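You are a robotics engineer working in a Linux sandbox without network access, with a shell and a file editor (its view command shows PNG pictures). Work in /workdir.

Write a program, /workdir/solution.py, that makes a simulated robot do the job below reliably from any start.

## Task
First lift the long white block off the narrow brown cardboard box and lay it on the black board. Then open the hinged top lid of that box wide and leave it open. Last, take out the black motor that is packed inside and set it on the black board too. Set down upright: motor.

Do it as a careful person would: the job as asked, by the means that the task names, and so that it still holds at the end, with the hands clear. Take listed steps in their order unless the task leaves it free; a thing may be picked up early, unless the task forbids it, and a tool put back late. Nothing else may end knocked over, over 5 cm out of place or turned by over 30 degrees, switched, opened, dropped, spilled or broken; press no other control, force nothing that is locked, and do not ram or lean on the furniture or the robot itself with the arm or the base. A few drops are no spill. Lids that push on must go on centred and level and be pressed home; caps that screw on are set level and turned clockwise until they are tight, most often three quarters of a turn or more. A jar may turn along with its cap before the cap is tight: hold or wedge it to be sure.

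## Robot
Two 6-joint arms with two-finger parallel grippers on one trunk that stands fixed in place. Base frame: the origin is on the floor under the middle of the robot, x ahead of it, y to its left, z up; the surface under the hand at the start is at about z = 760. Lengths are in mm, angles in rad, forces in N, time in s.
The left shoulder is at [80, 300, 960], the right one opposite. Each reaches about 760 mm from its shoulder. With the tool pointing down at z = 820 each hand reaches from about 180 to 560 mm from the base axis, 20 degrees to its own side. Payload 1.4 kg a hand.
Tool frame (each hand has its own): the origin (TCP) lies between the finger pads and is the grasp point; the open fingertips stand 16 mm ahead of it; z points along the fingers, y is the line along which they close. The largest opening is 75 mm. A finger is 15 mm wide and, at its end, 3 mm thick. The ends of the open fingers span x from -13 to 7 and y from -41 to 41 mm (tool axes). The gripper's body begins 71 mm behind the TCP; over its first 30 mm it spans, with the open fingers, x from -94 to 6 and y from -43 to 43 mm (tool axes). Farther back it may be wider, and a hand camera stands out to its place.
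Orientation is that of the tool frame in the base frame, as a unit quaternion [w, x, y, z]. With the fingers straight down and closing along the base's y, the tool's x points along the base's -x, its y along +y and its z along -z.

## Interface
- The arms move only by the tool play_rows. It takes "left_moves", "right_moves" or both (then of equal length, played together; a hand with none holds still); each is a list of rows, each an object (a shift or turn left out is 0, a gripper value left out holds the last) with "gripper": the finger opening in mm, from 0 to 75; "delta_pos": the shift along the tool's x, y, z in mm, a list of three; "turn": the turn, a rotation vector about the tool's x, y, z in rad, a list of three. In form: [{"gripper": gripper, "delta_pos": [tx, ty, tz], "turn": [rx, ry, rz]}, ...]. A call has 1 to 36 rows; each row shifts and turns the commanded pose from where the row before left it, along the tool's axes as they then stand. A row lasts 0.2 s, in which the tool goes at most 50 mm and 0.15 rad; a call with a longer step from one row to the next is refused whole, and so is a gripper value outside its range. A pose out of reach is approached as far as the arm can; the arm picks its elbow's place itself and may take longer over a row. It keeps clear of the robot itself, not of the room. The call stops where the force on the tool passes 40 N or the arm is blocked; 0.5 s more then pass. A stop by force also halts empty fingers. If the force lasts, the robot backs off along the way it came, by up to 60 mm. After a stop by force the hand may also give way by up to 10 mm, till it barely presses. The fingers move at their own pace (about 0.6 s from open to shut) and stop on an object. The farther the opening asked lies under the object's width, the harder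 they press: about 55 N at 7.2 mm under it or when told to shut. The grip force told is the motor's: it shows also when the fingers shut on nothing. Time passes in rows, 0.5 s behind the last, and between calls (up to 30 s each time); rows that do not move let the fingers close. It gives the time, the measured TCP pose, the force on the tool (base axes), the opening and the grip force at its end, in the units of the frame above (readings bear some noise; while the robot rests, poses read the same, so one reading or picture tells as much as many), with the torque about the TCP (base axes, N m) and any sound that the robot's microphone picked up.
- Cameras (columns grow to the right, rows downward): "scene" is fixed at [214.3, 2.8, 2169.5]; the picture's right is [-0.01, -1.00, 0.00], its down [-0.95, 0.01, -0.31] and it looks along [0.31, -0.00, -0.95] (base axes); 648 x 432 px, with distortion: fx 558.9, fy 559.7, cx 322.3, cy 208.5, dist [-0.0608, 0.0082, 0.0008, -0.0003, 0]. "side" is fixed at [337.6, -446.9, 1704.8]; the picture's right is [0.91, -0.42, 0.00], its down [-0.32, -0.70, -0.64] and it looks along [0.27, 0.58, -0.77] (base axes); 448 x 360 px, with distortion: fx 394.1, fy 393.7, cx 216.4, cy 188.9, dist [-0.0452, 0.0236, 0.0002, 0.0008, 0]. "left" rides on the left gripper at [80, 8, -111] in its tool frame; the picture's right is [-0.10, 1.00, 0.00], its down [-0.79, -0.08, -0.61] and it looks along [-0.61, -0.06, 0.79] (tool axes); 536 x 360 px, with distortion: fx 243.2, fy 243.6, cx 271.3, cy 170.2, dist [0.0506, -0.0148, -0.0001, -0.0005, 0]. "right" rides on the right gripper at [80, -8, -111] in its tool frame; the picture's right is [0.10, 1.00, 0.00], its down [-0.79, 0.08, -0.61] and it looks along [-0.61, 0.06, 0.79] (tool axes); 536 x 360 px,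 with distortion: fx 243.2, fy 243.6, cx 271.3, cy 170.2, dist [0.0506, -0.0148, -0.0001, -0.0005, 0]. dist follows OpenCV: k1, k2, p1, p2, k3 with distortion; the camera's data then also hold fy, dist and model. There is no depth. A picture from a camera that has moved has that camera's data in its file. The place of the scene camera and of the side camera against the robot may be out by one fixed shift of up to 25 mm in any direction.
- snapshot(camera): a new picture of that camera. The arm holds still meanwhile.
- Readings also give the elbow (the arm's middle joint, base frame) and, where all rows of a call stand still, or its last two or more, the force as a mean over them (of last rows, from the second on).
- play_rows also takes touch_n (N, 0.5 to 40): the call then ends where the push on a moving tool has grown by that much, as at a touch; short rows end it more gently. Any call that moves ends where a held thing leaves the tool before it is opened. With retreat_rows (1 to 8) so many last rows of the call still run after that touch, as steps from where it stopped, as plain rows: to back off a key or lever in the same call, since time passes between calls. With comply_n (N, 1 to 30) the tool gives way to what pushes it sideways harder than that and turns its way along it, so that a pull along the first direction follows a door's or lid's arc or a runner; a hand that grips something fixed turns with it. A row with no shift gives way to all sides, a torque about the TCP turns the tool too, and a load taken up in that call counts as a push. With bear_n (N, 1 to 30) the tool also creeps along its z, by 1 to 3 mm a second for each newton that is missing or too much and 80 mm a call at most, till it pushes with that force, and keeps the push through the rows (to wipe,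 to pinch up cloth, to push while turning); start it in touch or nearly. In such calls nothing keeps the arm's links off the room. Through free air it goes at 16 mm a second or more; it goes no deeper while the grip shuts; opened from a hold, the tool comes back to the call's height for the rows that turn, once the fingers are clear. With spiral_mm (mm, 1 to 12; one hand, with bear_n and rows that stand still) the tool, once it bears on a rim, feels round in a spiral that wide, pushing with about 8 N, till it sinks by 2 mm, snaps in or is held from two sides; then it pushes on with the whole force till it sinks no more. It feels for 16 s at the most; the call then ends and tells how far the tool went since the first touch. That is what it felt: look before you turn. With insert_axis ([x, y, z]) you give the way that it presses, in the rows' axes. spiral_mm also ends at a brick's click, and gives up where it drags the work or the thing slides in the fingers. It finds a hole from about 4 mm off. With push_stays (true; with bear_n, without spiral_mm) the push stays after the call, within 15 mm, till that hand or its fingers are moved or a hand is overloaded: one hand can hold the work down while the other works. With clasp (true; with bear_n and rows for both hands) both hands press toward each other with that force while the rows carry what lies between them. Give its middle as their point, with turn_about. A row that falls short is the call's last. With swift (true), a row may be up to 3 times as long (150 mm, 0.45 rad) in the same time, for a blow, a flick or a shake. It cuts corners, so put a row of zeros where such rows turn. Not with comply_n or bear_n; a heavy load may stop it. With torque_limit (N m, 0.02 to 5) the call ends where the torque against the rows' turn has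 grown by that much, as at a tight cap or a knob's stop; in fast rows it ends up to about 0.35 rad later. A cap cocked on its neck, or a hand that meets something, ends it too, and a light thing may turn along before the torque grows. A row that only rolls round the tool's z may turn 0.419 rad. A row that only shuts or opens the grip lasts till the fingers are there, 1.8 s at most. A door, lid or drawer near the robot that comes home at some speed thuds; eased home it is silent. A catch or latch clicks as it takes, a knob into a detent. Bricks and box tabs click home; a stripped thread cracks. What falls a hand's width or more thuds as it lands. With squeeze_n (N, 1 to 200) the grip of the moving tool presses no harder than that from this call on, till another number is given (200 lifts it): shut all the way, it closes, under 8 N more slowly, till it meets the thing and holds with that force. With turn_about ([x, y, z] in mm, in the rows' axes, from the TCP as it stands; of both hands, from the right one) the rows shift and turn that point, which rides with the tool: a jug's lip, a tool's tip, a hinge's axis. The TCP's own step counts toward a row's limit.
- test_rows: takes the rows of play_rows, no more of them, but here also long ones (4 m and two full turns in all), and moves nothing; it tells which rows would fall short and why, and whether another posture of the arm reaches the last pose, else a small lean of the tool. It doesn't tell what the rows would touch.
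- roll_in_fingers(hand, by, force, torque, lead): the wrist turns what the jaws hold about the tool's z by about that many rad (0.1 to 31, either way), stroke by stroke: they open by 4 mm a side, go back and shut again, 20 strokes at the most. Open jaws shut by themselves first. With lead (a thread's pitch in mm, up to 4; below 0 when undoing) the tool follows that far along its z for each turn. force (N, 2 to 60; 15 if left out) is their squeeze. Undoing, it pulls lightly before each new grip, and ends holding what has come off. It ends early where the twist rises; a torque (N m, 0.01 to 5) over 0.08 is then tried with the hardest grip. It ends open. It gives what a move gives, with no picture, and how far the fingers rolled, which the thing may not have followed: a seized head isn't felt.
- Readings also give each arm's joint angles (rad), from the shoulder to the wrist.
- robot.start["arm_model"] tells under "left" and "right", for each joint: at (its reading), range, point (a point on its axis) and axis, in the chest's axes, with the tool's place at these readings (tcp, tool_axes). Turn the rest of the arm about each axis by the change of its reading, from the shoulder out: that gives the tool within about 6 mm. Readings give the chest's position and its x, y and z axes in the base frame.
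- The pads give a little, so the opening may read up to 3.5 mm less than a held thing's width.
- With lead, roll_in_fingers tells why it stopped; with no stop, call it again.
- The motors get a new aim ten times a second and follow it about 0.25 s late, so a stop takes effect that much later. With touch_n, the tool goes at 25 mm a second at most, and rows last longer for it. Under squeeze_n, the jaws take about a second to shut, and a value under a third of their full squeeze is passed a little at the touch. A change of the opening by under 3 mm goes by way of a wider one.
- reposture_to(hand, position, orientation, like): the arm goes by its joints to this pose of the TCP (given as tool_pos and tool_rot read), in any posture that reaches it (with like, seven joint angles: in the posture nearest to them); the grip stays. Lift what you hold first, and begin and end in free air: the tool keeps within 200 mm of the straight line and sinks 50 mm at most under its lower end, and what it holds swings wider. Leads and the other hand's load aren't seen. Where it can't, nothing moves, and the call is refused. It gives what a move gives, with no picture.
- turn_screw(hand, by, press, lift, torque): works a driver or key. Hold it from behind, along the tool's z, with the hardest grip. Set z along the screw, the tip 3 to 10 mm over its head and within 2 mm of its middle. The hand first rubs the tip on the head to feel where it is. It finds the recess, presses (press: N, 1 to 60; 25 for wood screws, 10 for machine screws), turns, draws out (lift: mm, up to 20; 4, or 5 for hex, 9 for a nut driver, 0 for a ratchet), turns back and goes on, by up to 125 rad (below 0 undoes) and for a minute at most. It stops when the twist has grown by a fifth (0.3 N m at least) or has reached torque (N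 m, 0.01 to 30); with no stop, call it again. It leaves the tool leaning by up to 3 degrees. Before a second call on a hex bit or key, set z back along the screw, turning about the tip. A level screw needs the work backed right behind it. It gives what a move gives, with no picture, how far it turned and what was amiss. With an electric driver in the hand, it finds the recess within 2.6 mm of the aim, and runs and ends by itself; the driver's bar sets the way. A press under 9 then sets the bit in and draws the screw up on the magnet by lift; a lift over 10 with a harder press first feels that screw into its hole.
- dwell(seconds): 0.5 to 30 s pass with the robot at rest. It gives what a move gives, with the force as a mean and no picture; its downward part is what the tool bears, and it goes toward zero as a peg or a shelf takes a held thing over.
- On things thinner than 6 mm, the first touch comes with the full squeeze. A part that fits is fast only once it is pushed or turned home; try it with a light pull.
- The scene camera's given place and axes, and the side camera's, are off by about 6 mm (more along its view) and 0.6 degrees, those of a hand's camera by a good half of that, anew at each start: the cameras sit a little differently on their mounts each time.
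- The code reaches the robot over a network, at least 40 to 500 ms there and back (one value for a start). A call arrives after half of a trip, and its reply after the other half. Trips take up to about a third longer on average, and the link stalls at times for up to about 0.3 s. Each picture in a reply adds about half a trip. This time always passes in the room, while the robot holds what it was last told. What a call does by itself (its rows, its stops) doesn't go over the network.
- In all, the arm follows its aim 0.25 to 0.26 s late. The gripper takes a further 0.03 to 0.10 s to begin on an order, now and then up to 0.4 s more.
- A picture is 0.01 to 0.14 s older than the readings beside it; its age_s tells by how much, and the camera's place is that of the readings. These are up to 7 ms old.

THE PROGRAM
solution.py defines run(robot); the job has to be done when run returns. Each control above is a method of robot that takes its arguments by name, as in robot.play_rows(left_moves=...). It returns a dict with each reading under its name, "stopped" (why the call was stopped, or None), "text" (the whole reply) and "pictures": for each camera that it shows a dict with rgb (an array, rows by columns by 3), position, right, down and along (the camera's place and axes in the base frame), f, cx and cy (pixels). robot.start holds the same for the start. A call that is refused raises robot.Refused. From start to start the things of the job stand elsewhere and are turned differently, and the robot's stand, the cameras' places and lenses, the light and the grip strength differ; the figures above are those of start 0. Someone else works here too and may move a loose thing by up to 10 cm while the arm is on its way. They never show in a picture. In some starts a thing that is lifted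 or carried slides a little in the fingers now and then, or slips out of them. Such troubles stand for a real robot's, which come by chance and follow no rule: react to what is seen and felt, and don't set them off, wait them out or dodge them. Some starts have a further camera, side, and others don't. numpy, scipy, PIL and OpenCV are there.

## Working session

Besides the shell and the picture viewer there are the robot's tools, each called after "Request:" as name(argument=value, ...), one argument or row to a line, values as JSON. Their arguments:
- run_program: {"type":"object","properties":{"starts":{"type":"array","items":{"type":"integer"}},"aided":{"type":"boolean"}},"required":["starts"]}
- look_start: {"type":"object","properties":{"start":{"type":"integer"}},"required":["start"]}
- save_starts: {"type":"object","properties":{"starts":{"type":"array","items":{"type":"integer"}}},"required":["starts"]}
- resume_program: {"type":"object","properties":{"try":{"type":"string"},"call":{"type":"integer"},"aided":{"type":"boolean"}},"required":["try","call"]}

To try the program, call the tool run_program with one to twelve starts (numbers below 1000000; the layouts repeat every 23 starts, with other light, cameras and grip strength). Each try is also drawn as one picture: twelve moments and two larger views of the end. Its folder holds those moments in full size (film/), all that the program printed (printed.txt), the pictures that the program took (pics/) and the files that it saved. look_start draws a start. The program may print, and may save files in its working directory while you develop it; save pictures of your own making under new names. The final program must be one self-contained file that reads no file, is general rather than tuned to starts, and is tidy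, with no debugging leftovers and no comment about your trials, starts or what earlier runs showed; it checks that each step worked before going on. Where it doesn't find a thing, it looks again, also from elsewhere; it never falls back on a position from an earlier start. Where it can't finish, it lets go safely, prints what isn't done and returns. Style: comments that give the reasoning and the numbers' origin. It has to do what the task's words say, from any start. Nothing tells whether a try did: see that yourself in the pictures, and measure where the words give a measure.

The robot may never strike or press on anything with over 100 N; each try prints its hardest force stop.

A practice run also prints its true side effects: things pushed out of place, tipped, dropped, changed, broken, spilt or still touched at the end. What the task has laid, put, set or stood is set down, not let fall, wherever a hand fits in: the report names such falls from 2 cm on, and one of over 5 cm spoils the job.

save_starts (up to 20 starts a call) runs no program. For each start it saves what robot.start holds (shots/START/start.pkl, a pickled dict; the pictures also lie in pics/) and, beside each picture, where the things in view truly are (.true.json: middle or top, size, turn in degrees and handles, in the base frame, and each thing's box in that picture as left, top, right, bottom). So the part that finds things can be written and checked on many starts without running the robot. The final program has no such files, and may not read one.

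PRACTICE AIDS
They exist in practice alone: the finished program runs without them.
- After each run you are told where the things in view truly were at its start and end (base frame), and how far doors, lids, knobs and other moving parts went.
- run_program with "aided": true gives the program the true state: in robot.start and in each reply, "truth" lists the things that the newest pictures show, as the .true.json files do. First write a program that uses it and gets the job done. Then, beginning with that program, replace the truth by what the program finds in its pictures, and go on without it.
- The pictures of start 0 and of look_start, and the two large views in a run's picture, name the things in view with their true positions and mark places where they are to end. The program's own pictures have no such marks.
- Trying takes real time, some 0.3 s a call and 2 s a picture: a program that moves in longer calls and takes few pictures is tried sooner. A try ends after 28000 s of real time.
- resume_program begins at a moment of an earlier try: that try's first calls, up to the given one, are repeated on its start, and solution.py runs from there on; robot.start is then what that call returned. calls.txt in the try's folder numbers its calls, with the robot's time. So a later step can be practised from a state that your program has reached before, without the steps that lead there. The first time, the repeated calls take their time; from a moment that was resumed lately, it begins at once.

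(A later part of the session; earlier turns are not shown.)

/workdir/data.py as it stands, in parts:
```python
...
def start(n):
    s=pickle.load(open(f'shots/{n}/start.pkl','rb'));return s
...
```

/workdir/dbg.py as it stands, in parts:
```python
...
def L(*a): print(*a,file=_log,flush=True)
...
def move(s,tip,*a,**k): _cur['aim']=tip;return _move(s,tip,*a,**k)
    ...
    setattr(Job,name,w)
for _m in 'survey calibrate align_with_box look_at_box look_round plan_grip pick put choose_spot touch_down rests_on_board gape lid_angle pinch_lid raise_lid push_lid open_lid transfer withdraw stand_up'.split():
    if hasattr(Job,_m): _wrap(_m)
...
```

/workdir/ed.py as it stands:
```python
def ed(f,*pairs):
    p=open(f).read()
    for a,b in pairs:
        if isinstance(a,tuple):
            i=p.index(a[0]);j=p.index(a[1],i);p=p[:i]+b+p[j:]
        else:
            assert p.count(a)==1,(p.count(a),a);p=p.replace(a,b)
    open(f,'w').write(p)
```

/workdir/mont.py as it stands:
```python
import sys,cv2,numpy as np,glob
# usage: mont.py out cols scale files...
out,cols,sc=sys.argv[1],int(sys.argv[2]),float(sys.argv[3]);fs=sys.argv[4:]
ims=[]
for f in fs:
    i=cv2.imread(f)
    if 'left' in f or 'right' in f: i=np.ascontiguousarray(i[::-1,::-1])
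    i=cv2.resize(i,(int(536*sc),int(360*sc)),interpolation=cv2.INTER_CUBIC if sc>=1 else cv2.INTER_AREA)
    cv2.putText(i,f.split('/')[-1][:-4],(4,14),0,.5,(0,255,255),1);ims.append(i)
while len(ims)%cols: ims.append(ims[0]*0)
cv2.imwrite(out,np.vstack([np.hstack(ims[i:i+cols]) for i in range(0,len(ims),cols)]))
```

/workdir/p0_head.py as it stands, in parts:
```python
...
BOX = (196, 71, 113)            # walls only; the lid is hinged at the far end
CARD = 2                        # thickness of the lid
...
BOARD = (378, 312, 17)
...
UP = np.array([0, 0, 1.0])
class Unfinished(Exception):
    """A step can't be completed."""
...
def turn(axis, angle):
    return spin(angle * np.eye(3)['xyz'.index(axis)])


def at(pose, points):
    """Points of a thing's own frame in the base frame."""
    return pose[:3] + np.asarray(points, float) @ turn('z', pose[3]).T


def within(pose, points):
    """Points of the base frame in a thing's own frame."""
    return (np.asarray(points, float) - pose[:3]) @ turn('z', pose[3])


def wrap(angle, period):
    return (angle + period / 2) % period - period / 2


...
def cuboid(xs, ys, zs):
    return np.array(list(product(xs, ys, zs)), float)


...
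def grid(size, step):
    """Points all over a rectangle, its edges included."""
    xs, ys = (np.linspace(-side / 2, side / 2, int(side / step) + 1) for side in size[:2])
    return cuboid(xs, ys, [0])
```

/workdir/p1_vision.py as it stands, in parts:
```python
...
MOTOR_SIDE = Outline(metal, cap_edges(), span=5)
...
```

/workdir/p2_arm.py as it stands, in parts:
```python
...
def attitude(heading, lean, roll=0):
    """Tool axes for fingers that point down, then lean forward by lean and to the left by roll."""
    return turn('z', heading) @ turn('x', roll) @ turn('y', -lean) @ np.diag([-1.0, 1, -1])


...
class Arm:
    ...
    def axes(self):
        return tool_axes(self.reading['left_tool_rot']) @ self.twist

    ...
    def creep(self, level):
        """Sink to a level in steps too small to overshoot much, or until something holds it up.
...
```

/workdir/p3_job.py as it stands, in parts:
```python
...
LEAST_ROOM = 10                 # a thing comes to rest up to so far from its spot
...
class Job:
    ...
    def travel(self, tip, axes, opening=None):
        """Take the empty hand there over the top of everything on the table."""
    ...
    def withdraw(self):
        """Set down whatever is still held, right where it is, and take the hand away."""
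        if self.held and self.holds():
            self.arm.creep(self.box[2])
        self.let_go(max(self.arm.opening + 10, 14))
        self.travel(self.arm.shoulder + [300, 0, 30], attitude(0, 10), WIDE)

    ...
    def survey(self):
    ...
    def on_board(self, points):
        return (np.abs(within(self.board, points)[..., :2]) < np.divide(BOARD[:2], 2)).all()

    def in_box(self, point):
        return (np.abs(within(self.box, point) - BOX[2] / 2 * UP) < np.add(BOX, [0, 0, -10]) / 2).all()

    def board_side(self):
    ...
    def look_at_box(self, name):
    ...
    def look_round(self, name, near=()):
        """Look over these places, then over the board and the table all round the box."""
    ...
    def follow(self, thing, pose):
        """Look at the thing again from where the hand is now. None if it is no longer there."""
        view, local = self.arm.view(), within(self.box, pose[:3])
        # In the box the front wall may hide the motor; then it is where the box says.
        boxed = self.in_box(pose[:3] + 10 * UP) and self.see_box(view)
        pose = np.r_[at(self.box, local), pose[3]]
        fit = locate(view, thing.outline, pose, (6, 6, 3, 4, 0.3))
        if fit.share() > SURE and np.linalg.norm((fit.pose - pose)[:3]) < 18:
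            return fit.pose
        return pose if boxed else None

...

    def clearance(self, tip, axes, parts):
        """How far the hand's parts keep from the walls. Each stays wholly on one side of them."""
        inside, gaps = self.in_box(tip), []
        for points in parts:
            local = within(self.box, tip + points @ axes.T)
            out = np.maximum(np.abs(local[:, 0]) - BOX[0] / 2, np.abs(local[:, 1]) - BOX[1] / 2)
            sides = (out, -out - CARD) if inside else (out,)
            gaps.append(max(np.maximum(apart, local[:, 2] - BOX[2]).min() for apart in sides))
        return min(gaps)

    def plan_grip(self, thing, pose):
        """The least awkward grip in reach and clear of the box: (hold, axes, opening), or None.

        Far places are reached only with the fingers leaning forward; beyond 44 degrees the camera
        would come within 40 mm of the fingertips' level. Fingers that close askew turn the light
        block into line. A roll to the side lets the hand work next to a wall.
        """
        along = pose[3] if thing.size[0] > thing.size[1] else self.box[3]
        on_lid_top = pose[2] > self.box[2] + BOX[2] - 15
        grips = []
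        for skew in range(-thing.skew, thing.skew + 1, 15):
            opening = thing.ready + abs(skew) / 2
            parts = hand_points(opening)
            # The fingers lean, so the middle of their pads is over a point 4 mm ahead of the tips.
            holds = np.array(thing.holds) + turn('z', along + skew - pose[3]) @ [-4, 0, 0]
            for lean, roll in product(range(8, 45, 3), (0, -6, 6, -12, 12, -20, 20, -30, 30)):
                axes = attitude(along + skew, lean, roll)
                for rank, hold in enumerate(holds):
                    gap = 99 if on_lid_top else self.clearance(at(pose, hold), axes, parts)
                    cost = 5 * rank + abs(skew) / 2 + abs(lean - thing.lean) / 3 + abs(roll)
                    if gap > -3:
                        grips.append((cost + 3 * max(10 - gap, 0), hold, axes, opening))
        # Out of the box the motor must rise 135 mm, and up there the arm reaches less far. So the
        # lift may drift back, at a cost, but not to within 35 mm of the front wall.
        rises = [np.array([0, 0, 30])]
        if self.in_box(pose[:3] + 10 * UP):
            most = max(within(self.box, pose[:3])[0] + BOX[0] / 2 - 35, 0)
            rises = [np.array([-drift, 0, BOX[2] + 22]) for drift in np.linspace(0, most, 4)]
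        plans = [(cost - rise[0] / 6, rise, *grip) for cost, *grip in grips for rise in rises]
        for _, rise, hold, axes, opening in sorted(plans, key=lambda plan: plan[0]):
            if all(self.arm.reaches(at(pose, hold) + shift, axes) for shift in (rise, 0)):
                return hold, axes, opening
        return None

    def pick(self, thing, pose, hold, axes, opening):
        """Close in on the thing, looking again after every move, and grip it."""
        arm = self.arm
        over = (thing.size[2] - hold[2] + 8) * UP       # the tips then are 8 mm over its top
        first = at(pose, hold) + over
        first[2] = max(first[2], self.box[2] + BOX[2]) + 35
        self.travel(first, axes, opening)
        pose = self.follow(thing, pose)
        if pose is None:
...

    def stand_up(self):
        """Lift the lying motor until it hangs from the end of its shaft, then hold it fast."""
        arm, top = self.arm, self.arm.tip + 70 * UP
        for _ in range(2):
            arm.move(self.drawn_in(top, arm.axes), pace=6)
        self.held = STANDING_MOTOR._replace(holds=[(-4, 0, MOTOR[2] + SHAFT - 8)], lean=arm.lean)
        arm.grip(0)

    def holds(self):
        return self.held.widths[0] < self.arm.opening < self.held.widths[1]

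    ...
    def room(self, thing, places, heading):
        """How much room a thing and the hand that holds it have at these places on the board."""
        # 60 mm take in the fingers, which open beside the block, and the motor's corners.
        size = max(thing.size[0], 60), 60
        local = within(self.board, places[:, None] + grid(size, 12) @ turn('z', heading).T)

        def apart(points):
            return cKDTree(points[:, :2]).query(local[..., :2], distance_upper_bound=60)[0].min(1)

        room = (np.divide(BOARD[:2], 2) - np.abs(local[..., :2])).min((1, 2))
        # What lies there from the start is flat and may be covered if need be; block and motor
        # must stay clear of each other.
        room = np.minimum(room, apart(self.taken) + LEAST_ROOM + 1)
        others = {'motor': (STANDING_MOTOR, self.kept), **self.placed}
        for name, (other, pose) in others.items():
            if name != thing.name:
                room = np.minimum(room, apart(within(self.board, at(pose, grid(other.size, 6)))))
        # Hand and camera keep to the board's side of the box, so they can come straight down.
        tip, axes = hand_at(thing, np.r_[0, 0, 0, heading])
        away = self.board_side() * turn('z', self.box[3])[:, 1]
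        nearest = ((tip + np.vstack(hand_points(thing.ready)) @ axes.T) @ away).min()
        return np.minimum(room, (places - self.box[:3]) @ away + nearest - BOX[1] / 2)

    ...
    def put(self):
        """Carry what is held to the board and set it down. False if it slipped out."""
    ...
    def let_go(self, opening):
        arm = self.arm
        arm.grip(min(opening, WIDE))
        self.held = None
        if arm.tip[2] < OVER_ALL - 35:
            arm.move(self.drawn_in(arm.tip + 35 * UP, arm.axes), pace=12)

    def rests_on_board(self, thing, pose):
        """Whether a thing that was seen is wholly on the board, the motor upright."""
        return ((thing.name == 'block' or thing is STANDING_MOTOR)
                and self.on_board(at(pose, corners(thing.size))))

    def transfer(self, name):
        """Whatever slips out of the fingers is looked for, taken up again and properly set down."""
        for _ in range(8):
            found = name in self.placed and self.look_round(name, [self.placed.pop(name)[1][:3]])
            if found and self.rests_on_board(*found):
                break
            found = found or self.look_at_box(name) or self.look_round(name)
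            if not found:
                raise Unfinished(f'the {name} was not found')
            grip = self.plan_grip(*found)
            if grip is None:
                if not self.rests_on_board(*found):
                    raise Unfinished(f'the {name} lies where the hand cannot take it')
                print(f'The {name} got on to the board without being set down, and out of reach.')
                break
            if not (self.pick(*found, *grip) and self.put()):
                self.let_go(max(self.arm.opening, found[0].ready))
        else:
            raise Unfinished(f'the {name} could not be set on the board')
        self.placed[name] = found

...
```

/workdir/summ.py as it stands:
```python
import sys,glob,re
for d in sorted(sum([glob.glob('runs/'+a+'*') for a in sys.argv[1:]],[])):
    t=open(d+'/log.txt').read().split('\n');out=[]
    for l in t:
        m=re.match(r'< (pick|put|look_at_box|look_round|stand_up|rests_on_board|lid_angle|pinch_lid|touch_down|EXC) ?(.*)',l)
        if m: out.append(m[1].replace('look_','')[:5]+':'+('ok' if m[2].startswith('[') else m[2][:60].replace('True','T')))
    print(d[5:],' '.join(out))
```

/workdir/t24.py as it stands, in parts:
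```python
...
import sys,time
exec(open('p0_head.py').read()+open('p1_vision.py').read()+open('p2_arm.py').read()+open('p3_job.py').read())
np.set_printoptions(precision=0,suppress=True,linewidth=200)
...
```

```bash
cd /workdir && grep -v "fit \['MOTOR_SIDE\|fit \['BLOCK" runs/028_start68/log.txt | awk '/^> open_lid/{f=1} f' | cut -c1-150 | sed -n 151,235p; echo; awk '/^> transfer motor/{f=1} f' runs/028_start54/log.txt | grep -A7 "< choose_spot\|< look_at" | cut -c1-150 | grep -v "plan_grip\|^> pick"
```

```text
   t148 grip 1 tip [582.2 156.4 945. ] aim None lean 31 bend 37 F [-1  1  0] op 0.1  
< put False
   t149 grip 1 tip [582.1 156.5 945.1] aim None lean 31 bend 37 F [-5  0 -2] op 13.9  
> look_at_box motor
   t150 mv 3 tip [471.6 157.1 990.7] aim [470.7 157.7 997.4] lean 16 bend 38 F [-9  3 -5] op 75.3  
  view 31 
     fit ['OPEN_BOX']  [585.7 160.4 762.3  -0.3] [0.5 0. ] 0.09 95
     fit ['OPEN_BOX'] W [616.3 179.  762.7  -3.1] [-0.1  0.3] 0.99 95
   t153 mv 1 tip [ 489.7  182.2 1005.7] aim [489.4 185.3 997.7] lean 17 bend 29 F [-9  2 -4] op 75.3  
  view 32 
     fit ['OPEN_BOX']  [617.  179.4 762.6  -3.1] [ 0.2 -0. ] 1.00 95
     fit ['MOTOR_IN_BOX'] W [612.9 185.5 766.5 -91.4] [ 0. -0.] 1.00 40
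< look_at_box [612.9 185.5 766.5 -91.4] (42, 42, 67) 14
> plan_grip motor
< plan_grip [-0.1 -4.  50.5] head -3 lean 35 roll 6 14.0
> pick motor 14.0
   t155 mv 4 tip [607.9 187.2 936. ] aim [608.9 185.7 933. ] lean 35 bend 38 F [ 0 -1  1] op 14.3  
   t156 mv 1 tip [605.8 188.6 900.9] aim [608.9 185.7 910.6] lean 34 bend 46 F [ 1 -1  1] op 14.3  
  view 33 
     fit ['OPEN_BOX']  [617.  179.7 762.1  -2.8] [ 0.  -0.6] 0.84 38
     fit ['MOTOR_IN_BOX']  [614.4 185.9 764.4 -91.4] [ 0.  -0.1] 1.00 40
   t158 mv 6 tip [613.9 187.  850.1] aim [610.4 186.1 839.4] lean 37 bend 57 F [ 0 -1  2] op 14.3  
  view 34 
     fit ['OPEN_BOX']  [616.5 179.4 762.   -2.9] [0.3 0.4] 0.87 38
     fit ['MOTOR_IN_BOX']  [615.2 185.2 764.3 -91.5] [-0. -0.] 0.97 30
   t159 mv 1 tip [608.5 187.3 834.2] aim [611.2 185.4 839.3] lean 35 bend 57 F [-5  2  0] op 14.3  
  view 35 
     fit ['OPEN_BOX']  [616.4 178.5 762.4  -3. ] [-0.  -0.1] 0.83 35
     fit ['MOTOR_IN_BOX']  [615.  184.4 764.7 -91.5] [0. 0.] 0.00 0
   t160 mv 1 tip [613.  184.4 840.9] aim [611.  184.6 839.7] lean 36 bend 56 F [-8  2  0] op 14.3  
  view 36 
     fit ['OPEN_BOX']  [616.3 178.8 762.2  -2.9] [0.  0.1] 0.76 37
     fit ['MOTOR_IN_BOX']  [615.3 184.8 764.6 -91.5] [-0. -0.] 0.96 23
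   t162 mv 3 tip [611.8 184.4 828.7] aim [611.3 185.  824.1] lean 36 bend 57 F [-6  1  2] op 14.3  
   t162 mv 1 tip [611.4 183.6 823.9] aim [611.8 184.4 825.7] lean 35 bend 57 F [-2  1  1] op 14.3  
   t163 mv 1 tip [613.  182.9 823.2] aim [611.4 183.6 820.9] lean 36 bend 57 F [-5  2  2] op 14.3  
   t164 mv 1 tip [613.2 183.  823.2] aim [613.  182.9 820.2] lean 36 bend 57 F [-2  1  3] op 14.3  
   t165 mv 1 tip [614.2 182.7 822.7] aim [613.2 183.  820.2] lean 36 bend 57 F [2 0 4] op 14.2  
   t166 mv 1 tip [615.7 182.6 821.5] aim [614.2 182.7 819.7] lean 36 bend 58 F [6 0 3] op 14.2  
   t166 mv 1 tip [615.2 184.9 814.2] aim [615.7 182.6 818.5] lean 36 bend 58 F [-7  1  2] op 14.2  
   t167 mv 1 tip [614.9 184.7 813.8] aim [615.2 184.9 816.2] lean 36 bend 58 F [1 0 2] op 14.3  
   t168 grip 1 tip [616.2 178.7 815.5] aim None lean 36 bend 58 F [0 0 2] op 4.0  
< pick True
> put
> choose_spot motor
< choose_spot [574.7   7.4 780.3  -2.9]
   t172 mv 12 tip [605.2 182.3 921.5] aim [616.2 178.8 951.2] lean 32 bend 33 F [-2  1 -5] op 4.0  
   t173 mv 3 tip [611.1 179.3 933.7] aim [616.2 178.8 951.2] lean 34 bend 32 F [ 5  0 -2] op 4.0  
   t174 mv 2 tip [615.5 179.9 952.7] aim [616.2 178.8 951.2] lean 36 bend 31 F [14 -3 -1] op 4.0  
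   t175 mv 5 tip [540.    5.5 964.8] aim [534.6   5.8 951.2] lean 38 bend 30 F [-10   8  -6] op 4.0  
  view 37 
     fit ['BOARD_TOP']  [505.7 -86.4 764.4  -1. ] [-0.3 -0.5] 1.00 22
   t177 mv 6 tip [568.5   9.4 858.4] aim [570.7   7.6 861.2] lean 36 bend 38 F [-8  4 -5] op 4.0  
  view 38 
     fit ['BOARD_TOP']  [506.  -86.6 765.   -0.9] [-0.3 -0.5] 1.00 24
   t179 mv 2 tip [576.    4.7 851.5] aim [570.7   7.6 843.2] lean 37 bend 38 F [ 5 -5 -2] op 4.0  
> touch_down 780.2718569021289
   t179 mv 1 tip [576.    4.7 847.8] aim [576.    4.7 848.5] lean 37 bend 39 F [ 0 -2 -1] op 4.0  
   t180 mv 1 tip [575.7   4.9 842.8] aim [576.    4.7 844.8] lean 37 bend 40 F [ 2 -2 -2] op 4.0  
   t181 mv 1 tip [576.1   4.3 842. ] aim [575.7   4.9 839.8] lean 37 bend 40 F [ 0 -1 -1] op 4.0  
   t182 mv 1 tip [576.1   4.7 837.7] aim [576.1   4.3 839. ] lean 37 bend 40 F [ 5 -5 -2] op 4.0  
   t182 mv 1 tip [576.7   4.5 835.5] aim [576.1   4.7 834.7] lean 37 bend 40 F [-1 -1  0] op 4.0  
   t183 mv 1 tip [575.9   5.3 831. ] aim [576.7   4.5 832.5] lean 37 bend 41 F [ 0  0 -2] op 4.0  
   t184 mv 1 tip [576.6   4.4 830.5] aim [575.9   5.3 828. ] lean 37 bend 41 F [ 1 -1 -1] op 4.0  
   t185 mv 1 tip [577.2   4.4 830.5] aim [576.6   4.4 827.5] lean 37 bend 41 F [-1  2 -2] op 4.0  
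< touch_down True
   t186 grip 1 tip [583.7   0.3 835.4] aim None lean 39 bend 41 F [-3  2 -1] op 30.1  
   t187 mv 3 tip [586.   -1.  861.3] aim [583.7   0.3 870.4] lean 39 bend 35 F [-1  1 -2] op 30.1  
< put True
> look_round motor
   t188 mv 3 tip [563.5   2.  932.5] aim [562.  -1. 933.] lean 39 bend 32 F [ 0  1 -3] op 30.1  
   t190 mv 5 tip [441.8  16.9 942.7] aim [441.6  15.7 937.2] lean 15 bend 29 F [11 -8  4] op 75.2  
  view 39 
     fit ['BOARD_TOP']  [506.6 -87.9 762.8  -1.6] [-0.5  0.3] 1.00 42
     fit ['MOTOR_TOP'] W [572.4   1.  780.5  -3.8] [-0.  -0.1] 0.95 40
     fit ['MOTOR_TOP']  [573.    0.9 780.5  -3.6] [-0.1 -1.2] 0.95 40
     fit ['MOTOR_TOP'] W [ 453.8 -160.2  780.    -4.7] [-0. -0.] 0.42 40
     fit ['MOTOR_TOP'] W [ 461.3 -137.8  779.2   -4.1] [-0.  0.] 0.50 40
     fit ['MOTOR_TOP'] W [572.4   1.  780.6 -93.8] [-0.  -0.1] 0.95 40
< look_round [572.4   1.  780.5  -3.8] (42, 42, 67) 24
> rests_on_board motor
< rests_on_board True
< transfer None
> transfer block
> look_round block

< look_at_box [586.2 163.8 760.8 -88.9] (42, 42, 67) 14
   t117 mv 4 tip [580.7 161.8 930. ] aim [582.2 163.8 933. ] lean 31 bend 40 F [ 0 -1  2] op 14.4  
   t118 mv 1 tip [581.3 164.6 896.4] aim [582.2 163.8 906.6] lean 31 bend 48 F [ 8 -3  0] op 14.4  
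  view 26 
     fit ['OPEN_BOX']  [584.2 163.  758.8   0.7] [-0.  -0.6] 0.95 39
--
< choose_spot [546.1  -8.3 779.5   0.4]
   t131 mv 12 tip [582.1 164.7 874.6] aim [586.8 162.9 945.7] lean 30 bend 49 F [ 2 -2  1] op 0.0 stopped in row 9 (left hand): the held thing left th
   t132 grip 1 tip [582.1 164.7 874.6] aim None lean 30 bend 49 F [1 0 1] op 0.0  
< put False
   t133 grip 1 tip [581.1 164.6 872.3] aim None lean 30 bend 50 F [ 4 -1  1] op 14.0  
   t134 mv 3 tip [579.7 165.1 900.2] aim [581.1 164.6 907.3] lean 29 bend 43 F [-4  2 -2] op 14.0  
> look_at_box motor
   t135 mv 2 tip [581.2 165.1 942.8] aim [579.7 165.1 933. ] lean 30 bend 33 F [-7  2 -4] op 14.0  
--
< look_at_box [570.1 165.5 761.6 -92.3] (42, 42, 67) 14
   t139 mv 3 tip [562.3 163.1 945.2] aim [566.1 165.5 933. ] lean 30 bend 41 F [-9  1 -2] op 14.1  
   t139 mv 1 tip [567.5 164.5 907.4] aim [566.1 165.5 907.2] lean 29 bend 47 F [1 0 1] op 14.1  
  view 30 
     fit ['OPEN_BOX']  [583.8 163.4 758.    0.7] [ 0.2 -0.4] 1.00 40
--
< choose_spot [534.2  -6.6 779.5   0.5]
   t154 mv 12 tip [570.7 165.7 911.3] aim [574.4 163.  946.4] lean 28 bend 42 F [3 0 1] op 0.0 stopped in row 12 (left hand): the held thing left the 
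   t155 grip 1 tip [570.5 165.7 911.2] aim None lean 28 bend 42 F [1 0 1] op 0.0  
< put False
   t156 grip 1 tip [570.5 165.9 911.2] aim None lean 28 bend 42 F [2 0 0] op 13.8  
> look_at_box motor
   t156 mv 1 tip [570.4 166.1 932.1] aim [570.5 165.9 933. ] lean 28 bend 37 F [-10   2  -3] op 13.8  
   t158 mv 3 tip [472.  163.6 989.6] aim [469.7 162.2 994.1] lean 15 bend 35 F [10 -4  5] op 75.1  
--
< look_at_box [552.6 172.8 760.7  -6.4] (42, 42, 67) 14
   t160 mv 3 tip [548.7 170.4 940. ] aim [548.6 172.7 933. ] lean 33 bend 53 F [10 -3  3] op 14.1  
   t161 mv 1 tip [548.1 170.8 912.6] aim [548.6 172.7 907.3] lean 33 bend 59 F [ 4 -1  2] op 14.1  
  view 33 
     fit ['OPEN_BOX']  [584.9 163.3 757.3   0.8] [ 0.  -0.3] 0.96 46
--
< choose_spot [546.1  -8.3 779.5   0.8]
   t174 mv 12 tip [541.5 169.6 910.5] aim [554.5 164.  947.8] lean 28 bend 52 F [-3  1 -7] op 4.8  
   t176 mv 4 tip [549.8 164.9 943.8] aim [554.5 164.  947.8] lean 33 bend 51 F [ 6 -3 -3] op 4.8  
   t177 mv 4 tip [507.3  -9.6 958.4] aim [504.2  -8.2 947.8] lean 35 bend 31 F [ 9 -8  0] op 4.8  
  view 35 
     fit ['BOARD_TOP']  [ 531.9 -126.5  758.7   81.7] [-0.1 -0.6] 1.00 25
   t179 mv 6 tip [542.   -5.1 862.5] aim [542.1  -8.3 861.4] lean 33 bend 34 F [-7  6 -4] op 4.8  
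  view 36 
```

```bash
cd /workdir && awk '/^> transfer block/{f=1} /^> open_lid/{exit} f' runs/028_start66/log.txt | grep -v "W \[.* 0\.[0-6][0-9] " | cut -c1-150 | sed -n '22,150p'
```

```text
     fit ['BLOCK_FLAT']  [607.8 155.7 884.3   1. ] [0. 0.] 1.00 43
   t27 mv 1 tip [603.9 156.5 907.9] aim [603.8 155.6 908.3] lean 32 bend 40 F [-4  2 -3] op 44.4  
  view 9 
     fit ['BLOCK_FLAT']  [607.5 155.6 883.6   1.1] [-0.   0.1] 1.00 43
   t28 mv 3 tip [604.8 155.5 893.4] aim [603.5 155.5 889.6] lean 32 bend 43 F [ 5 -2  1] op 44.4  
   t29 mv 1 tip [604.3 155.7 889. ] aim [604.8 155.5 890.4] lean 32 bend 44 F [0 0 0] op 44.4  
   t30 mv 1 tip [603.5 155.7 885. ] aim [604.3 155.7 886. ] lean 32 bend 45 F [ 7 -2  0] op 44.4  
   t31 mv 1 tip [604.9 155.7 883.8] aim [603.5 155.7 882. ] lean 32 bend 45 F [12 -4  1] op 44.4  
   t32 mv 1 tip [604.3 155.4 881.2] aim [604.9 155.7 881.5] lean 32 bend 46 F [ 7 -1  1] op 44.4  
   t33 mv 1 tip [604.2 155.2 881.1] aim [604.3 155.4 880. ] lean 32 bend 46 F [ 6 -1  1] op 44.4  
   t34 mv 1 tip [604.4 155.1 881. ] aim [604.2 155.2 879.9] lean 32 bend 46 F [ 7 -2  1] op 44.4  
   t34 mv 1 tip [604.3 155.1 881.2] aim [604.4 155.1 883. ] lean 32 bend 46 F [3 0 0] op 44.4  
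   t37 grip 1 tip [603.9 153.6 881.3] aim None lean 32 bend 46 F [-1  0  0] op 22.2  
< pick True
> put
> choose_spot block
< choose_spot [ 457.  -108.4  781.4    0.8]
   t38 mv 2 tip [602.6 153.7 898.1] aim [603.9 153.6 902.3] lean 32 bend 42 F [-2  1 -2] op 22.2  
   t40 mv 7 tip [465.4 -59.4 906.4] aim [ 426.3 -106.2  902.3] lean 33 bend 41 F [ 7 -6  0] op 0.0 stopped in row 7 (left hand): the held thing left t
   t41 grip 1 tip [467.2 -57.2 906.6] aim None lean 33 bend 41 F [ 4 -4  1] op 0.0  
< put False
   t42 grip 1 tip [468.1 -58.4 910.1] aim None lean 34 bend 40 F [ 4 -4  1] op 44.0  
> look_at_box block
   t43 mv 1 tip [467.7 -57.8 937. ] aim [468.1 -58.4 933. ] lean 34 bend 34 F [-7  8 -4] op 44.0  
   t45 mv 6 tip [ 474.1  157.8 1001.8] aim [475.4 158.5 999.3] lean 16 bend 35 F [-10   3  -5] op 74.8  
  view 10 
     fit ['SHUT_BOX']  [590.  159.1 763.    0.8] [-0.   0.2] 1.00 107
< look_at_box None
> look_round block
   t49 mv 4 tip [461.1  40.5 941.8] aim [460.3  39.8 938. ] lean 14 bend 29 F [-10   7  -4] op 74.8  
  view 11 
     fit ['BOARD_TOP']  [ 547.  -115.8  762.8   -0.2] [-0.5 -0.3] 0.98 50
     fit ['BLOCK_FLAT'] W [531.9  51.8 767.3  -0.3] [ 0.1 -0.1] 1.00 43
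< look_round [531.9  51.8 767.3  -0.3] (118, 24, 16) 44
> plan_grip block
< plan_grip [-4.  0. -3.] head -0 lean 32 roll 0 44.0
> pick block 44.0
   t55 mv 4 tip [524.3  48.2 920.9] aim [527.9  51.8 933. ] lean 30 bend 46 F [ 2  0 -1] op 44.3  
   t56 mv 1 tip [529.4  51.1 910.8] aim [527.9  51.8 911. ] lean 32 bend 50 F [ 8 -6  1] op 44.3  
  view 12 
     fit ['BLOCK_FLAT']  [532.6  51.1 770.4   1.1] [ 0.1 -0. ] 0.90 18
   t59 mv 10 tip [532.6  50.2 810.8] aim [528.7  51.  794.4] lean 33 bend 67 F [ 0 -1  2] op 44.3  
  view 13 
     fit ['BLOCK_FLAT']  [529.9  52.5 769.9   0.4] [-0.   0.1] 1.00 43
   t60 mv 2 tip [527.7  52.6 792. ] aim [525.9  52.5 793.9] lean 32 bend 68 F [-3  2  2] op 44.3  
  view 14 
     fit ['BLOCK_FLAT']  [529.4  52.5 769.    0.3] [-0.   0.1] 1.00 43
   t62 mv 3 tip [527.1  51.6 782.1] aim [525.4  52.5 775. ] lean 32 bend 69 F [-7  4  5] op 44.3  
   t63 mv 1 tip [527.   51.3 782. ] aim [527.1  51.6 779.1] lean 32 bend 69 F [-4  2  5] op 43.9  
   t64 mv 1 tip [527.8  51.  781.7] aim [527.   51.3 779. ] lean 33 bend 69 F [-2  1  5] op 43.9  
   t65 mv 1 tip [528.3  50.  781.6] aim [527.8  51.  778.7] lean 33 bend 69 F [-3  2  6] op 43.9  
   t66 mv 1 tip [529.7  49.  781.2] aim [528.3  50.  778.6] lean 33 bend 69 F [-2  2  7] op 43.9  
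   t66 mv 1 tip [530.2  49.6 782.2] aim [529.7  49.  792.4] lean 33 bend 69 F [-3  1  4] op 43.9  
   t70 grip 1 tip [530.5  48.6 780.3] aim None lean 33 bend 69 F [-1  1  3] op 0.4  
< pick False
   t71 grip 1 tip [529.4  60.3 775.5] aim None lean 33 bend 69 F [1 1 2] op 44.1  
   t72 mv 3 tip [521.5  59.6 792.1] aim [529.4  60.3 810.5] lean 31 bend 68 F [ 2 -1 -2] op 44.0  
> look_at_box block
   t74 mv 5 tip [524.6  58.4 932.5] aim [521.5  59.6 933. ] lean 31 bend 45 F [-2  1 -2] op 44.0  
   t76 mv 4 tip [ 473.2  155.  1000.1] aim [475.1 157.5 998. ] lean 16 bend 35 F [-5  2 -4] op 75.1  
  view 15 
     fit ['SHUT_BOX']  [590.4 159.3 764.3   0.8] [-0.1 -0.2] 1.00 108
< look_at_box None
> look_round block
   t79 mv 4 tip [458.4  43.3 948.1] aim [460.6  39.9 939.3] lean 15 bend 30 F [-7  6 -4] op 75.1  
  view 16 
     fit ['BOARD_TOP']  [ 545.2 -117.7  764.6    0.1] [ 0.1 -0.2] 0.96 50
     fit ['BLOCK_FLAT'] W [531.3  56.9 767.7  -2.6] [ 0.1 -0. ] 1.00 43
< look_round [531.3  56.9 767.7  -2.6] (118, 24, 16) 44
> plan_grip block
< plan_grip [-4.  0. -3.] head -3 lean 32 roll 0 44.0
> pick block 44.0
   t84 mv 4 tip [525.8  51.8 924.2] aim [527.3  57.1 933. ] lean 31 bend 48 F [ 4 -3  0] op 43.9  
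   t85 mv 1 tip [526.6  57.9 910.7] aim [527.3  57.1 912.3] lean 32 bend 54 F [ 3 -2  0] op 43.9  
  view 17 
     fit ['BLOCK_FLAT']  [531.5  56.8 771.1  -1.4] [ 0.1 -0. ] 0.95 19
   t88 mv 10 tip [534.3  53.9 810. ] aim [527.5  56.9 795.1] lean 34 bend 69 F [-1  0  2] op 43.9  
  view 18 
     fit ['BLOCK_FLAT']  [529.4  57.  769.7  -1.9] [-0.   0.1] 1.00 43
   t89 mv 2 tip [527.2  57.6 794.2] aim [525.4  57.1 793.7] lean 32 bend 71 F [ 4 -4  1] op 43.9  
  view 19 
     fit ['BLOCK_FLAT']  [529.8  56.4 769.6  -2.2] [0.  0.1] 1.00 43
   t91 mv 3 tip [527.   56.5 782.1] aim [525.8  56.6 775.6] lean 32 bend 71 F [-1  0  5] op 43.9  
   t91 mv 1 tip [528.2  55.9 781.8] aim [527.   56.5 779.1] lean 33 bend 71 F [-2  0  4] op 43.9  
   t92 mv 1 tip [529.1  55.3 781.5] aim [528.2  55.9 778.8] lean 33 bend 71 F [-4  2  6] op 43.7  
   t93 mv 1 tip [529.8  54.7 781.6] aim [529.1  55.3 778.5] lean 33 bend 71 F [-1  0  6] op 43.7  
   t94 mv 1 tip [531.1  53.5 781.6] aim [529.8  54.7 778.6] lean 33 bend 71 F [-2  0  7] op 43.7  
   t95 mv 1 tip [531.3  53.3 782.4] aim [531.1  53.5 793. ] lean 33 bend 71 F [0 0 4] op 43.7  
   t98 grip 1 tip [528.9  53.8 780.5] aim None lean 33 bend 71 F [-3  2  3] op 0.0  
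< pick False
   t100 grip 1 tip [530.6  59.1 781.7] aim None lean 33 bend 71 F [-2  2  0] op 43.3  
   t101 mv 3 tip [520.6  65.1 791.3] aim [530.6  59.1 816.7] lean 30 bend 70 F [ 1 -1 -2] op 43.6  
> look_at_box block
   t103 mv 5 tip [523.4  64.3 936.9] aim [520.6  65.1 933. ] lean 31 bend 48 F [-3  2 -3] op 43.6  
   t104 mv 4 tip [ 474.6  154.8 1001.5] aim [475.4 157.6 999.3] lean 16 bend 35 F [ 4 -2  2] op 74.5  
  view 20 
     fit ['SHUT_BOX']  [590.5 160.2 765.    0.9] [-0.1 -0. ] 0.84 108
     fit ['SHUT_BOX'] W [590.5 160.2 765.    0.9] [-0.1 -0. ] 0.84 108
< look_at_box None
> look_round block
   t109 mv 4 tip [459.8  43.4 949. ] aim [461.   40.8 940. ] lean 14 bend 29 F [-10   7  -4] op 74.5  
  view 21 
     fit ['BOARD_TOP']  [ 543.6 -118.3  765.     0.1] [ 0.3 -0.3] 0.98 50
     fit ['BLOCK_FLAT'] W [537.4 106.8 765.9   0.1] [ 0. -0.] 1.00 26
< look_round [537.4 106.8 765.9   0.1] (118, 24, 16) 44
> plan_grip block
< plan_grip [-48.5  -2.   -3. ] head 30 lean 41 roll 0 59.0
> pick block 59.0
   t115 mv 9 tip [489.8 103.2 923.8] aim [488.9 104.7 933. ] lean 40 bend 66 F [ 4 -2  1] op 58.4  
   t116 mv 1 tip [489.4 105.1 911.2] aim [488.9 104.7 913. ] lean 41 bend 70 F [ 5 -4  1] op 58.4  
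  view 22 
     fit ['BLOCK_FLAT']  [537.2  99.7 769.4   0.4] [-0.1 -0. ] 1.00 23
   t119 mv 10 tip [493.   94.3 806. ] aim [488.8  97.3 793.4] lean 42 bend 81 F [0 0 3] op 58.4  
  view 23 
     fit ['BLOCK_FLAT']  [534.2 100.5 766.5   0.9] [-0.  -0.1] 1.00 42
   t120 mv 2 tip [487.1  98.  791.4] aim [485.8  97.8 790.5] lean 41 bend 83 F [ 2 -2  1] op 58.4  
  view 24 
     fit ['BLOCK_FLAT']  [534.6 101.4 765.9   0.9] [-0.  -0.1] 1.00 37
   t122 mv 3 tip [482.5 100.8 768.5] aim [486.2  98.7 771.9] lean 41 bend 84 F [-1  1  2] op 58.4  
   t123 mv 1 tip [484.   99.6 767.3] aim [482.5 100.8 765.5] lean 41 bend 84 F [0 0 2] op 58.4  
   t124 mv 1 tip [483.9  99.6 765.5] aim [484.   99.6 764.3] lean 41 bend 84 F [-3  2  4] op 58.6  
   t125 mv 1 tip [483.9  99.5 765.4] aim [483.9  99.6 763.7] lean 41 bend 84 F [-5  2  4] op 58.8  
   t126 mv 1 tip [484.1 100.  765.3] aim [483.9  99.5 763.7] lean 41 bend 84 F [-5  2  5] op 58.8  
   t126 mv 1 tip [484.1  99.9 765.3] aim [484.1 100.  763.6] lean 41 bend 84 F [-2  1  5] op 58.8  
   t127 mv 1 tip [484.1  99.9 765.2] aim [484.1  99.9 763.6] lean 41 bend 84 F [-4  2  7] op 58.8  
   t128 mv 1 tip [484.1 100.  765.1] aim [484.1  99.9 763.6] lean 41 bend 84 F [-5  3  8] op 58.1  
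   t129 mv 1 tip [484.5 100.5 766.2] aim [484.1 100.  776.1] lean 41 bend 84 F [-2  0  1] op 58.5  
   t133 grip 1 tip [486.5  99.6 766.9] aim None lean 42 bend 84 F [-2  1  2] op 19.9  
< pick True
```

```bash
cd /workdir && python3 mont.py v/a.png 3 1 runs/028_start66/ov011_left.jpg runs/028_start66/ov014_left.jpg runs/028_start66/ov016_left.jpg runs/028_start66/ov019_left.jpg runs/028_start66/ov021_left.jpg runs/028_start66/ov024_left.jpg
```

```text
(no output)
```

View /workdir/v/a.png

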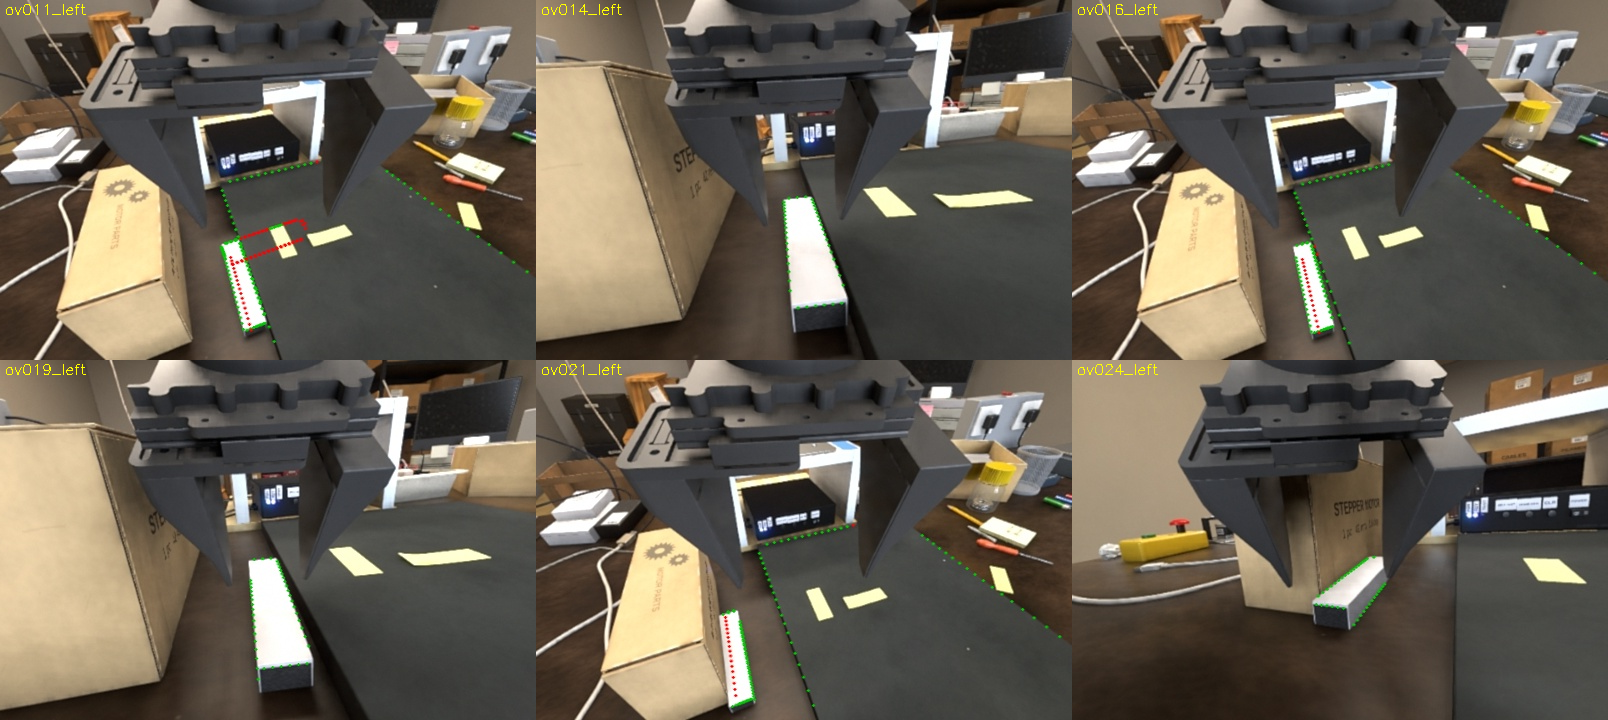

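```bash
cd /workdir && cat > /tmp/e.py <<'E'
from ed import ed
ed('p0_head.py',("""def wrap(angle""","""def outside(pose, size, points):
    \"\"\"How far points lie outside a thing's footprint; below 0 inside it.\"\"\"
    return (np.abs(within(pose, points)[..., :2]) - np.divide(size[:2], 2)).max(-1)


def wrap(angle"""))
ed('p3_job.py',
("""        return (np.abs(within(self.board, points)[..., :2]) < np.divide(BOARD[:2], 2)).all()
""","""        return outside(self.board, BOARD, points).max() < 0
"""),
("""        return (np.abs(within(self.box, point) - BOX[2] / 2 * UP) < np.add(BOX, [0, 0, -10]) / 2).all()
""","""        return outside(self.box, BOX, point) < 0 and point[2] < self.box[2] + BOX[2] - 15
"""),
("self.in_box(pose[:3] + 10 * UP) and self.see_box","self.in_box(pose[:3]) and self.see_box"),
("if self.in_box(pose[:3] + 10 * UP):","if self.in_box(pose[:3]):"),
(("    def clearance(self","    def plan_grip("),'''    def clearance(self, tip, axes, parts):
        """How far the hand's parts keep from the walls. Each stays wholly on one side of them.

        Beside the board, its edge counts too. A finger slides off a wall's thin rim, but not off
        the board, so that is taken to be 5 mm larger.
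        """
        inside, off_board, gaps = self.in_box(tip), not self.on_board(tip), []
        for part in parts:
            points = tip + part @ axes.T
            height, out = points[:, 2] - self.box[2], outside(self.box, BOX, points)
            sides = (out, -out - CARD) if inside else (out,)
            gaps.append(max(np.maximum(apart, height - BOX[2]).min() for apart in sides))
            if off_board and not inside:
                out = outside(self.board, BOARD, points)
                gaps.append(np.maximum(out, height - BOARD[2]).min() - 5)
        return min(gaps)

'''),
("opening = thing.ready + abs(skew) / 2","opening = thing.ready / np.cos(np.radians(skew))"),
(("    def pick(self, thing","    def stand_up("),'''    def close_in(self, thing, pose, hold, axes, opening):
        """Bring the tips to the hold, looking again after every move.

        Returns the thing's pose, or None if it is gone or the arm was stopped.
        """
        arm = self.arm
        over = (thing.size[2] - hold[2] + 8) * UP       # the tips then are 8 mm over its top
        first = at(pose, hold) + over
        first[2] = max(first[2], self.box[2] + BOX[2]) + 35
        self.travel(first, axes, opening)
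        for _ in range(7):
            pose = self.follow(thing, pose)
            if pose is None:
                return None
            miss = arm.tip - over - at(pose, hold)
            if np.hypot(*miss[:2]) < 2.5 and abs(miss[2]) < 6:
                break
            if not arm.move(at(pose, hold) + over, axes, 12):
                return None
        # The last stretch goes straight down.
        if not arm.move(at(pose, hold) + 9 * UP, axes, 8):
            return None
        arm.creep(pose[2] + hold[2])
        return pose

    def pick(self, thing, pose, hold, axes, opening):
        arm, pose = self.arm, self.close_in(thing, pose, hold, axes, opening)
        if pose is None:
            return False
        arm.grip(0, thing.squeeze)
        # Between flat pads the thing falls into line with them, whatever the skew and the roll.
        hold = -np.hypot(*hold[:2]), 0, max(arm.tip[2] - pose[2], 0)
        self.held = thing._replace(holds=[hold], lean=arm.lean)
        if thing.outline is MOTOR_SIDE and self.holds():
            self.stand_up()
        return self.holds()

    def draw_out(self, block, pose):
        """Free a block that lies too close to a wall or the board's edge for a finger to pass.

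        The shut fingers press on its top and slide it toward the robot, midway between the two.
        False if they can't get at it.
        """
        arm = self.arm
        block = block._replace(holds=[(x, 0, block.size[2] - 6) for x in (-15, -40)], ready=0)
        grip = self.plan_grip(block, pose)
        if grip and self.close_in(block, pose, *grip) is not None:
            tip = arm.tip - 7 * UP      # about 5 N
            for back in (0, 25, 25, 25):
                places = at(np.r_[tip, self.box[3]], cuboid([-back], range(-20, 21, 2), [0]))
                free = np.minimum(outside(self.box, BOX, places), 50)
                if not self.on_board(pose[:3]):
                    free = np.minimum(free, outside(self.board, BOARD, places))
                tip = places[np.argmax(free - np.linalg.norm(places - tip, axis=1) / 10)]
                if not arm.move(tip, grip[1], 6):
                    break
        return grip is not None

'''),
("""        local = within(self.board, places[:, None] + grid(size, 12) @ turn('z', heading).T)

        def apart(points):
            return cKDTree(points[:, :2]).query(local[..., :2], distance_upper_bound=60)[0].min(1)

        room = (np.divide(BOARD[:2], 2) - np.abs(local[..., :2])).min((1, 2))
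""","""        cover = places[:, None] + grid(size, 12) @ turn('z', heading).T
        room = -outside(self.board, BOARD, cover).max(1)
"""),
("""        room = np.minimum(room, apart(self.taken) + LEAST_ROOM + 1)
""","""        taken = cKDTree(at(self.board, self.taken)[:, :2])
        apart = taken.query(cover[..., :2], distance_upper_bound=60)[0].min(1)
        room = np.minimum(room, apart + LEAST_ROOM + 1)
"""),
("apart(within(self.board, at(pose, grid(other.size, 6)))))","outside(pose, other.size, cover).min(1))"),
(("            if grip is None:\n","        else:\n            raise Unfinished(f'the {name} could not be set"),'''            if grip:
                if not (self.pick(*found, *grip) and self.put()):
                    self.let_go(max(self.arm.opening, found[0].ready))
            elif self.rests_on_board(*found):
                print(f'The {name} came to rest on the board, where the hand cannot take it again.')
                break
            elif name == 'motor' or not self.draw_out(*found):
                raise Unfinished(f'the {name} lies where the hand cannot take it')
'''),
("        for _ in range(8):\n            found = name","        for _ in range(10):\n            found = name"),
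)
ed('dbg.py',("withdraw stand_up","withdraw stand_up draw_out"))
ed('summ.py',("stand_up|","stand_up|draw_out|"))
E
python3 /tmp/e.py; python3 t24.py | cut -c1-150 | head -5
cat > x7.py <<'E'

# experiment: lay the block in the gap, against the board's edge or the box's wall, then recover
def run(robot):
    job=Job(robot);job.survey();arm=job.arm
    k=int(robot.start['left_tool_pos'][0]*10+robot.start['left_tool_pos'][1]*10)%2
    found=job.look_at_box('block');job.pick(*found,*job.plan_grip(*found))
    th=job.held;B=job.box
    ys=np.arange(-36,-200,-1.);edge=ys[np.argmax(outside(job.board,BOARD,at(B,cuboid([-10],ys,[0])))<0)]
    print('gap',-35.5-edge,'mode',k)
    roll=25
    y=max((edge-35.5)/2,edge+22) if edge<-75 else -70
    z=0 if edge<-75 else 17
    arm.move(arm.tip+25*UP);ax=attitude(B[3],th.lean,roll)
    arm.move(at(B,[-20,y-15,140]),ax,15);arm.move(at(B,[-20,y,z+25]),ax,10);arm.move(at(B,[-20,y,z+12]),ax,10);arm.creep(B[2]+z+2)
    arm.grip(32);job.held=None;arm.move(arm.tip+[0,-15,40],pace=10)
    found=job.look_round('block');th,pose=found
    # push it over with the shut fingers on its top
    b=th._replace(holds=[(0,0,th.size[2]-6)],ready=0);g=job.plan_grip(b,pose);job.close_in(b,pose,*g)
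    loc=within(B,arm.tip);loc[1]=(edge+11) if k and not z else -35.5-12;loc[2]-=7
    for _ in range(2): arm.move(at(B,loc),g[1],6)
    arm.move(arm.tip+[0,-10,40],pace=10)
    L('> transfer TEST')
    try: job.transfer('block')
    except Unfinished as e: print(e)
    job.withdraw()
E
./build.sh dbg.py x7.py
```

```text
0 board [513. -75.] kept [432.  -4.   0.] [37.] block 32 [423. -91.   0.] [34.] motor 32 gap 0 [432.  -4.   0.] [37.] 0.2s
1 board [492. -98.] kept [552.  13.   1.] [12.] block 32 [444.  12.   1.] [29.] motor 32 gap 0 [474. -40.   1.] [18.] 0.2s
2 board [583. -76.] kept [575.  40.   1.] [16.] block 35 [513. -19. -19.] [13.] motor 32 gap 0 [575.  52.   1.] [26.] 0.1s
3 board [494. -95.] kept [529. -13.   0.] [25.] block 32 [407.  -6.   0.] [37.] motor 32 gap 0 [541.  -2.   0.] [28.] 0.2s
4 board [502. -83.] kept [521.  -1.   0.] [11.] block 32 [414. -56.  20.] [29.] motor 32 gap 0 [416.  32.  20.] [30.] 0.1s
```

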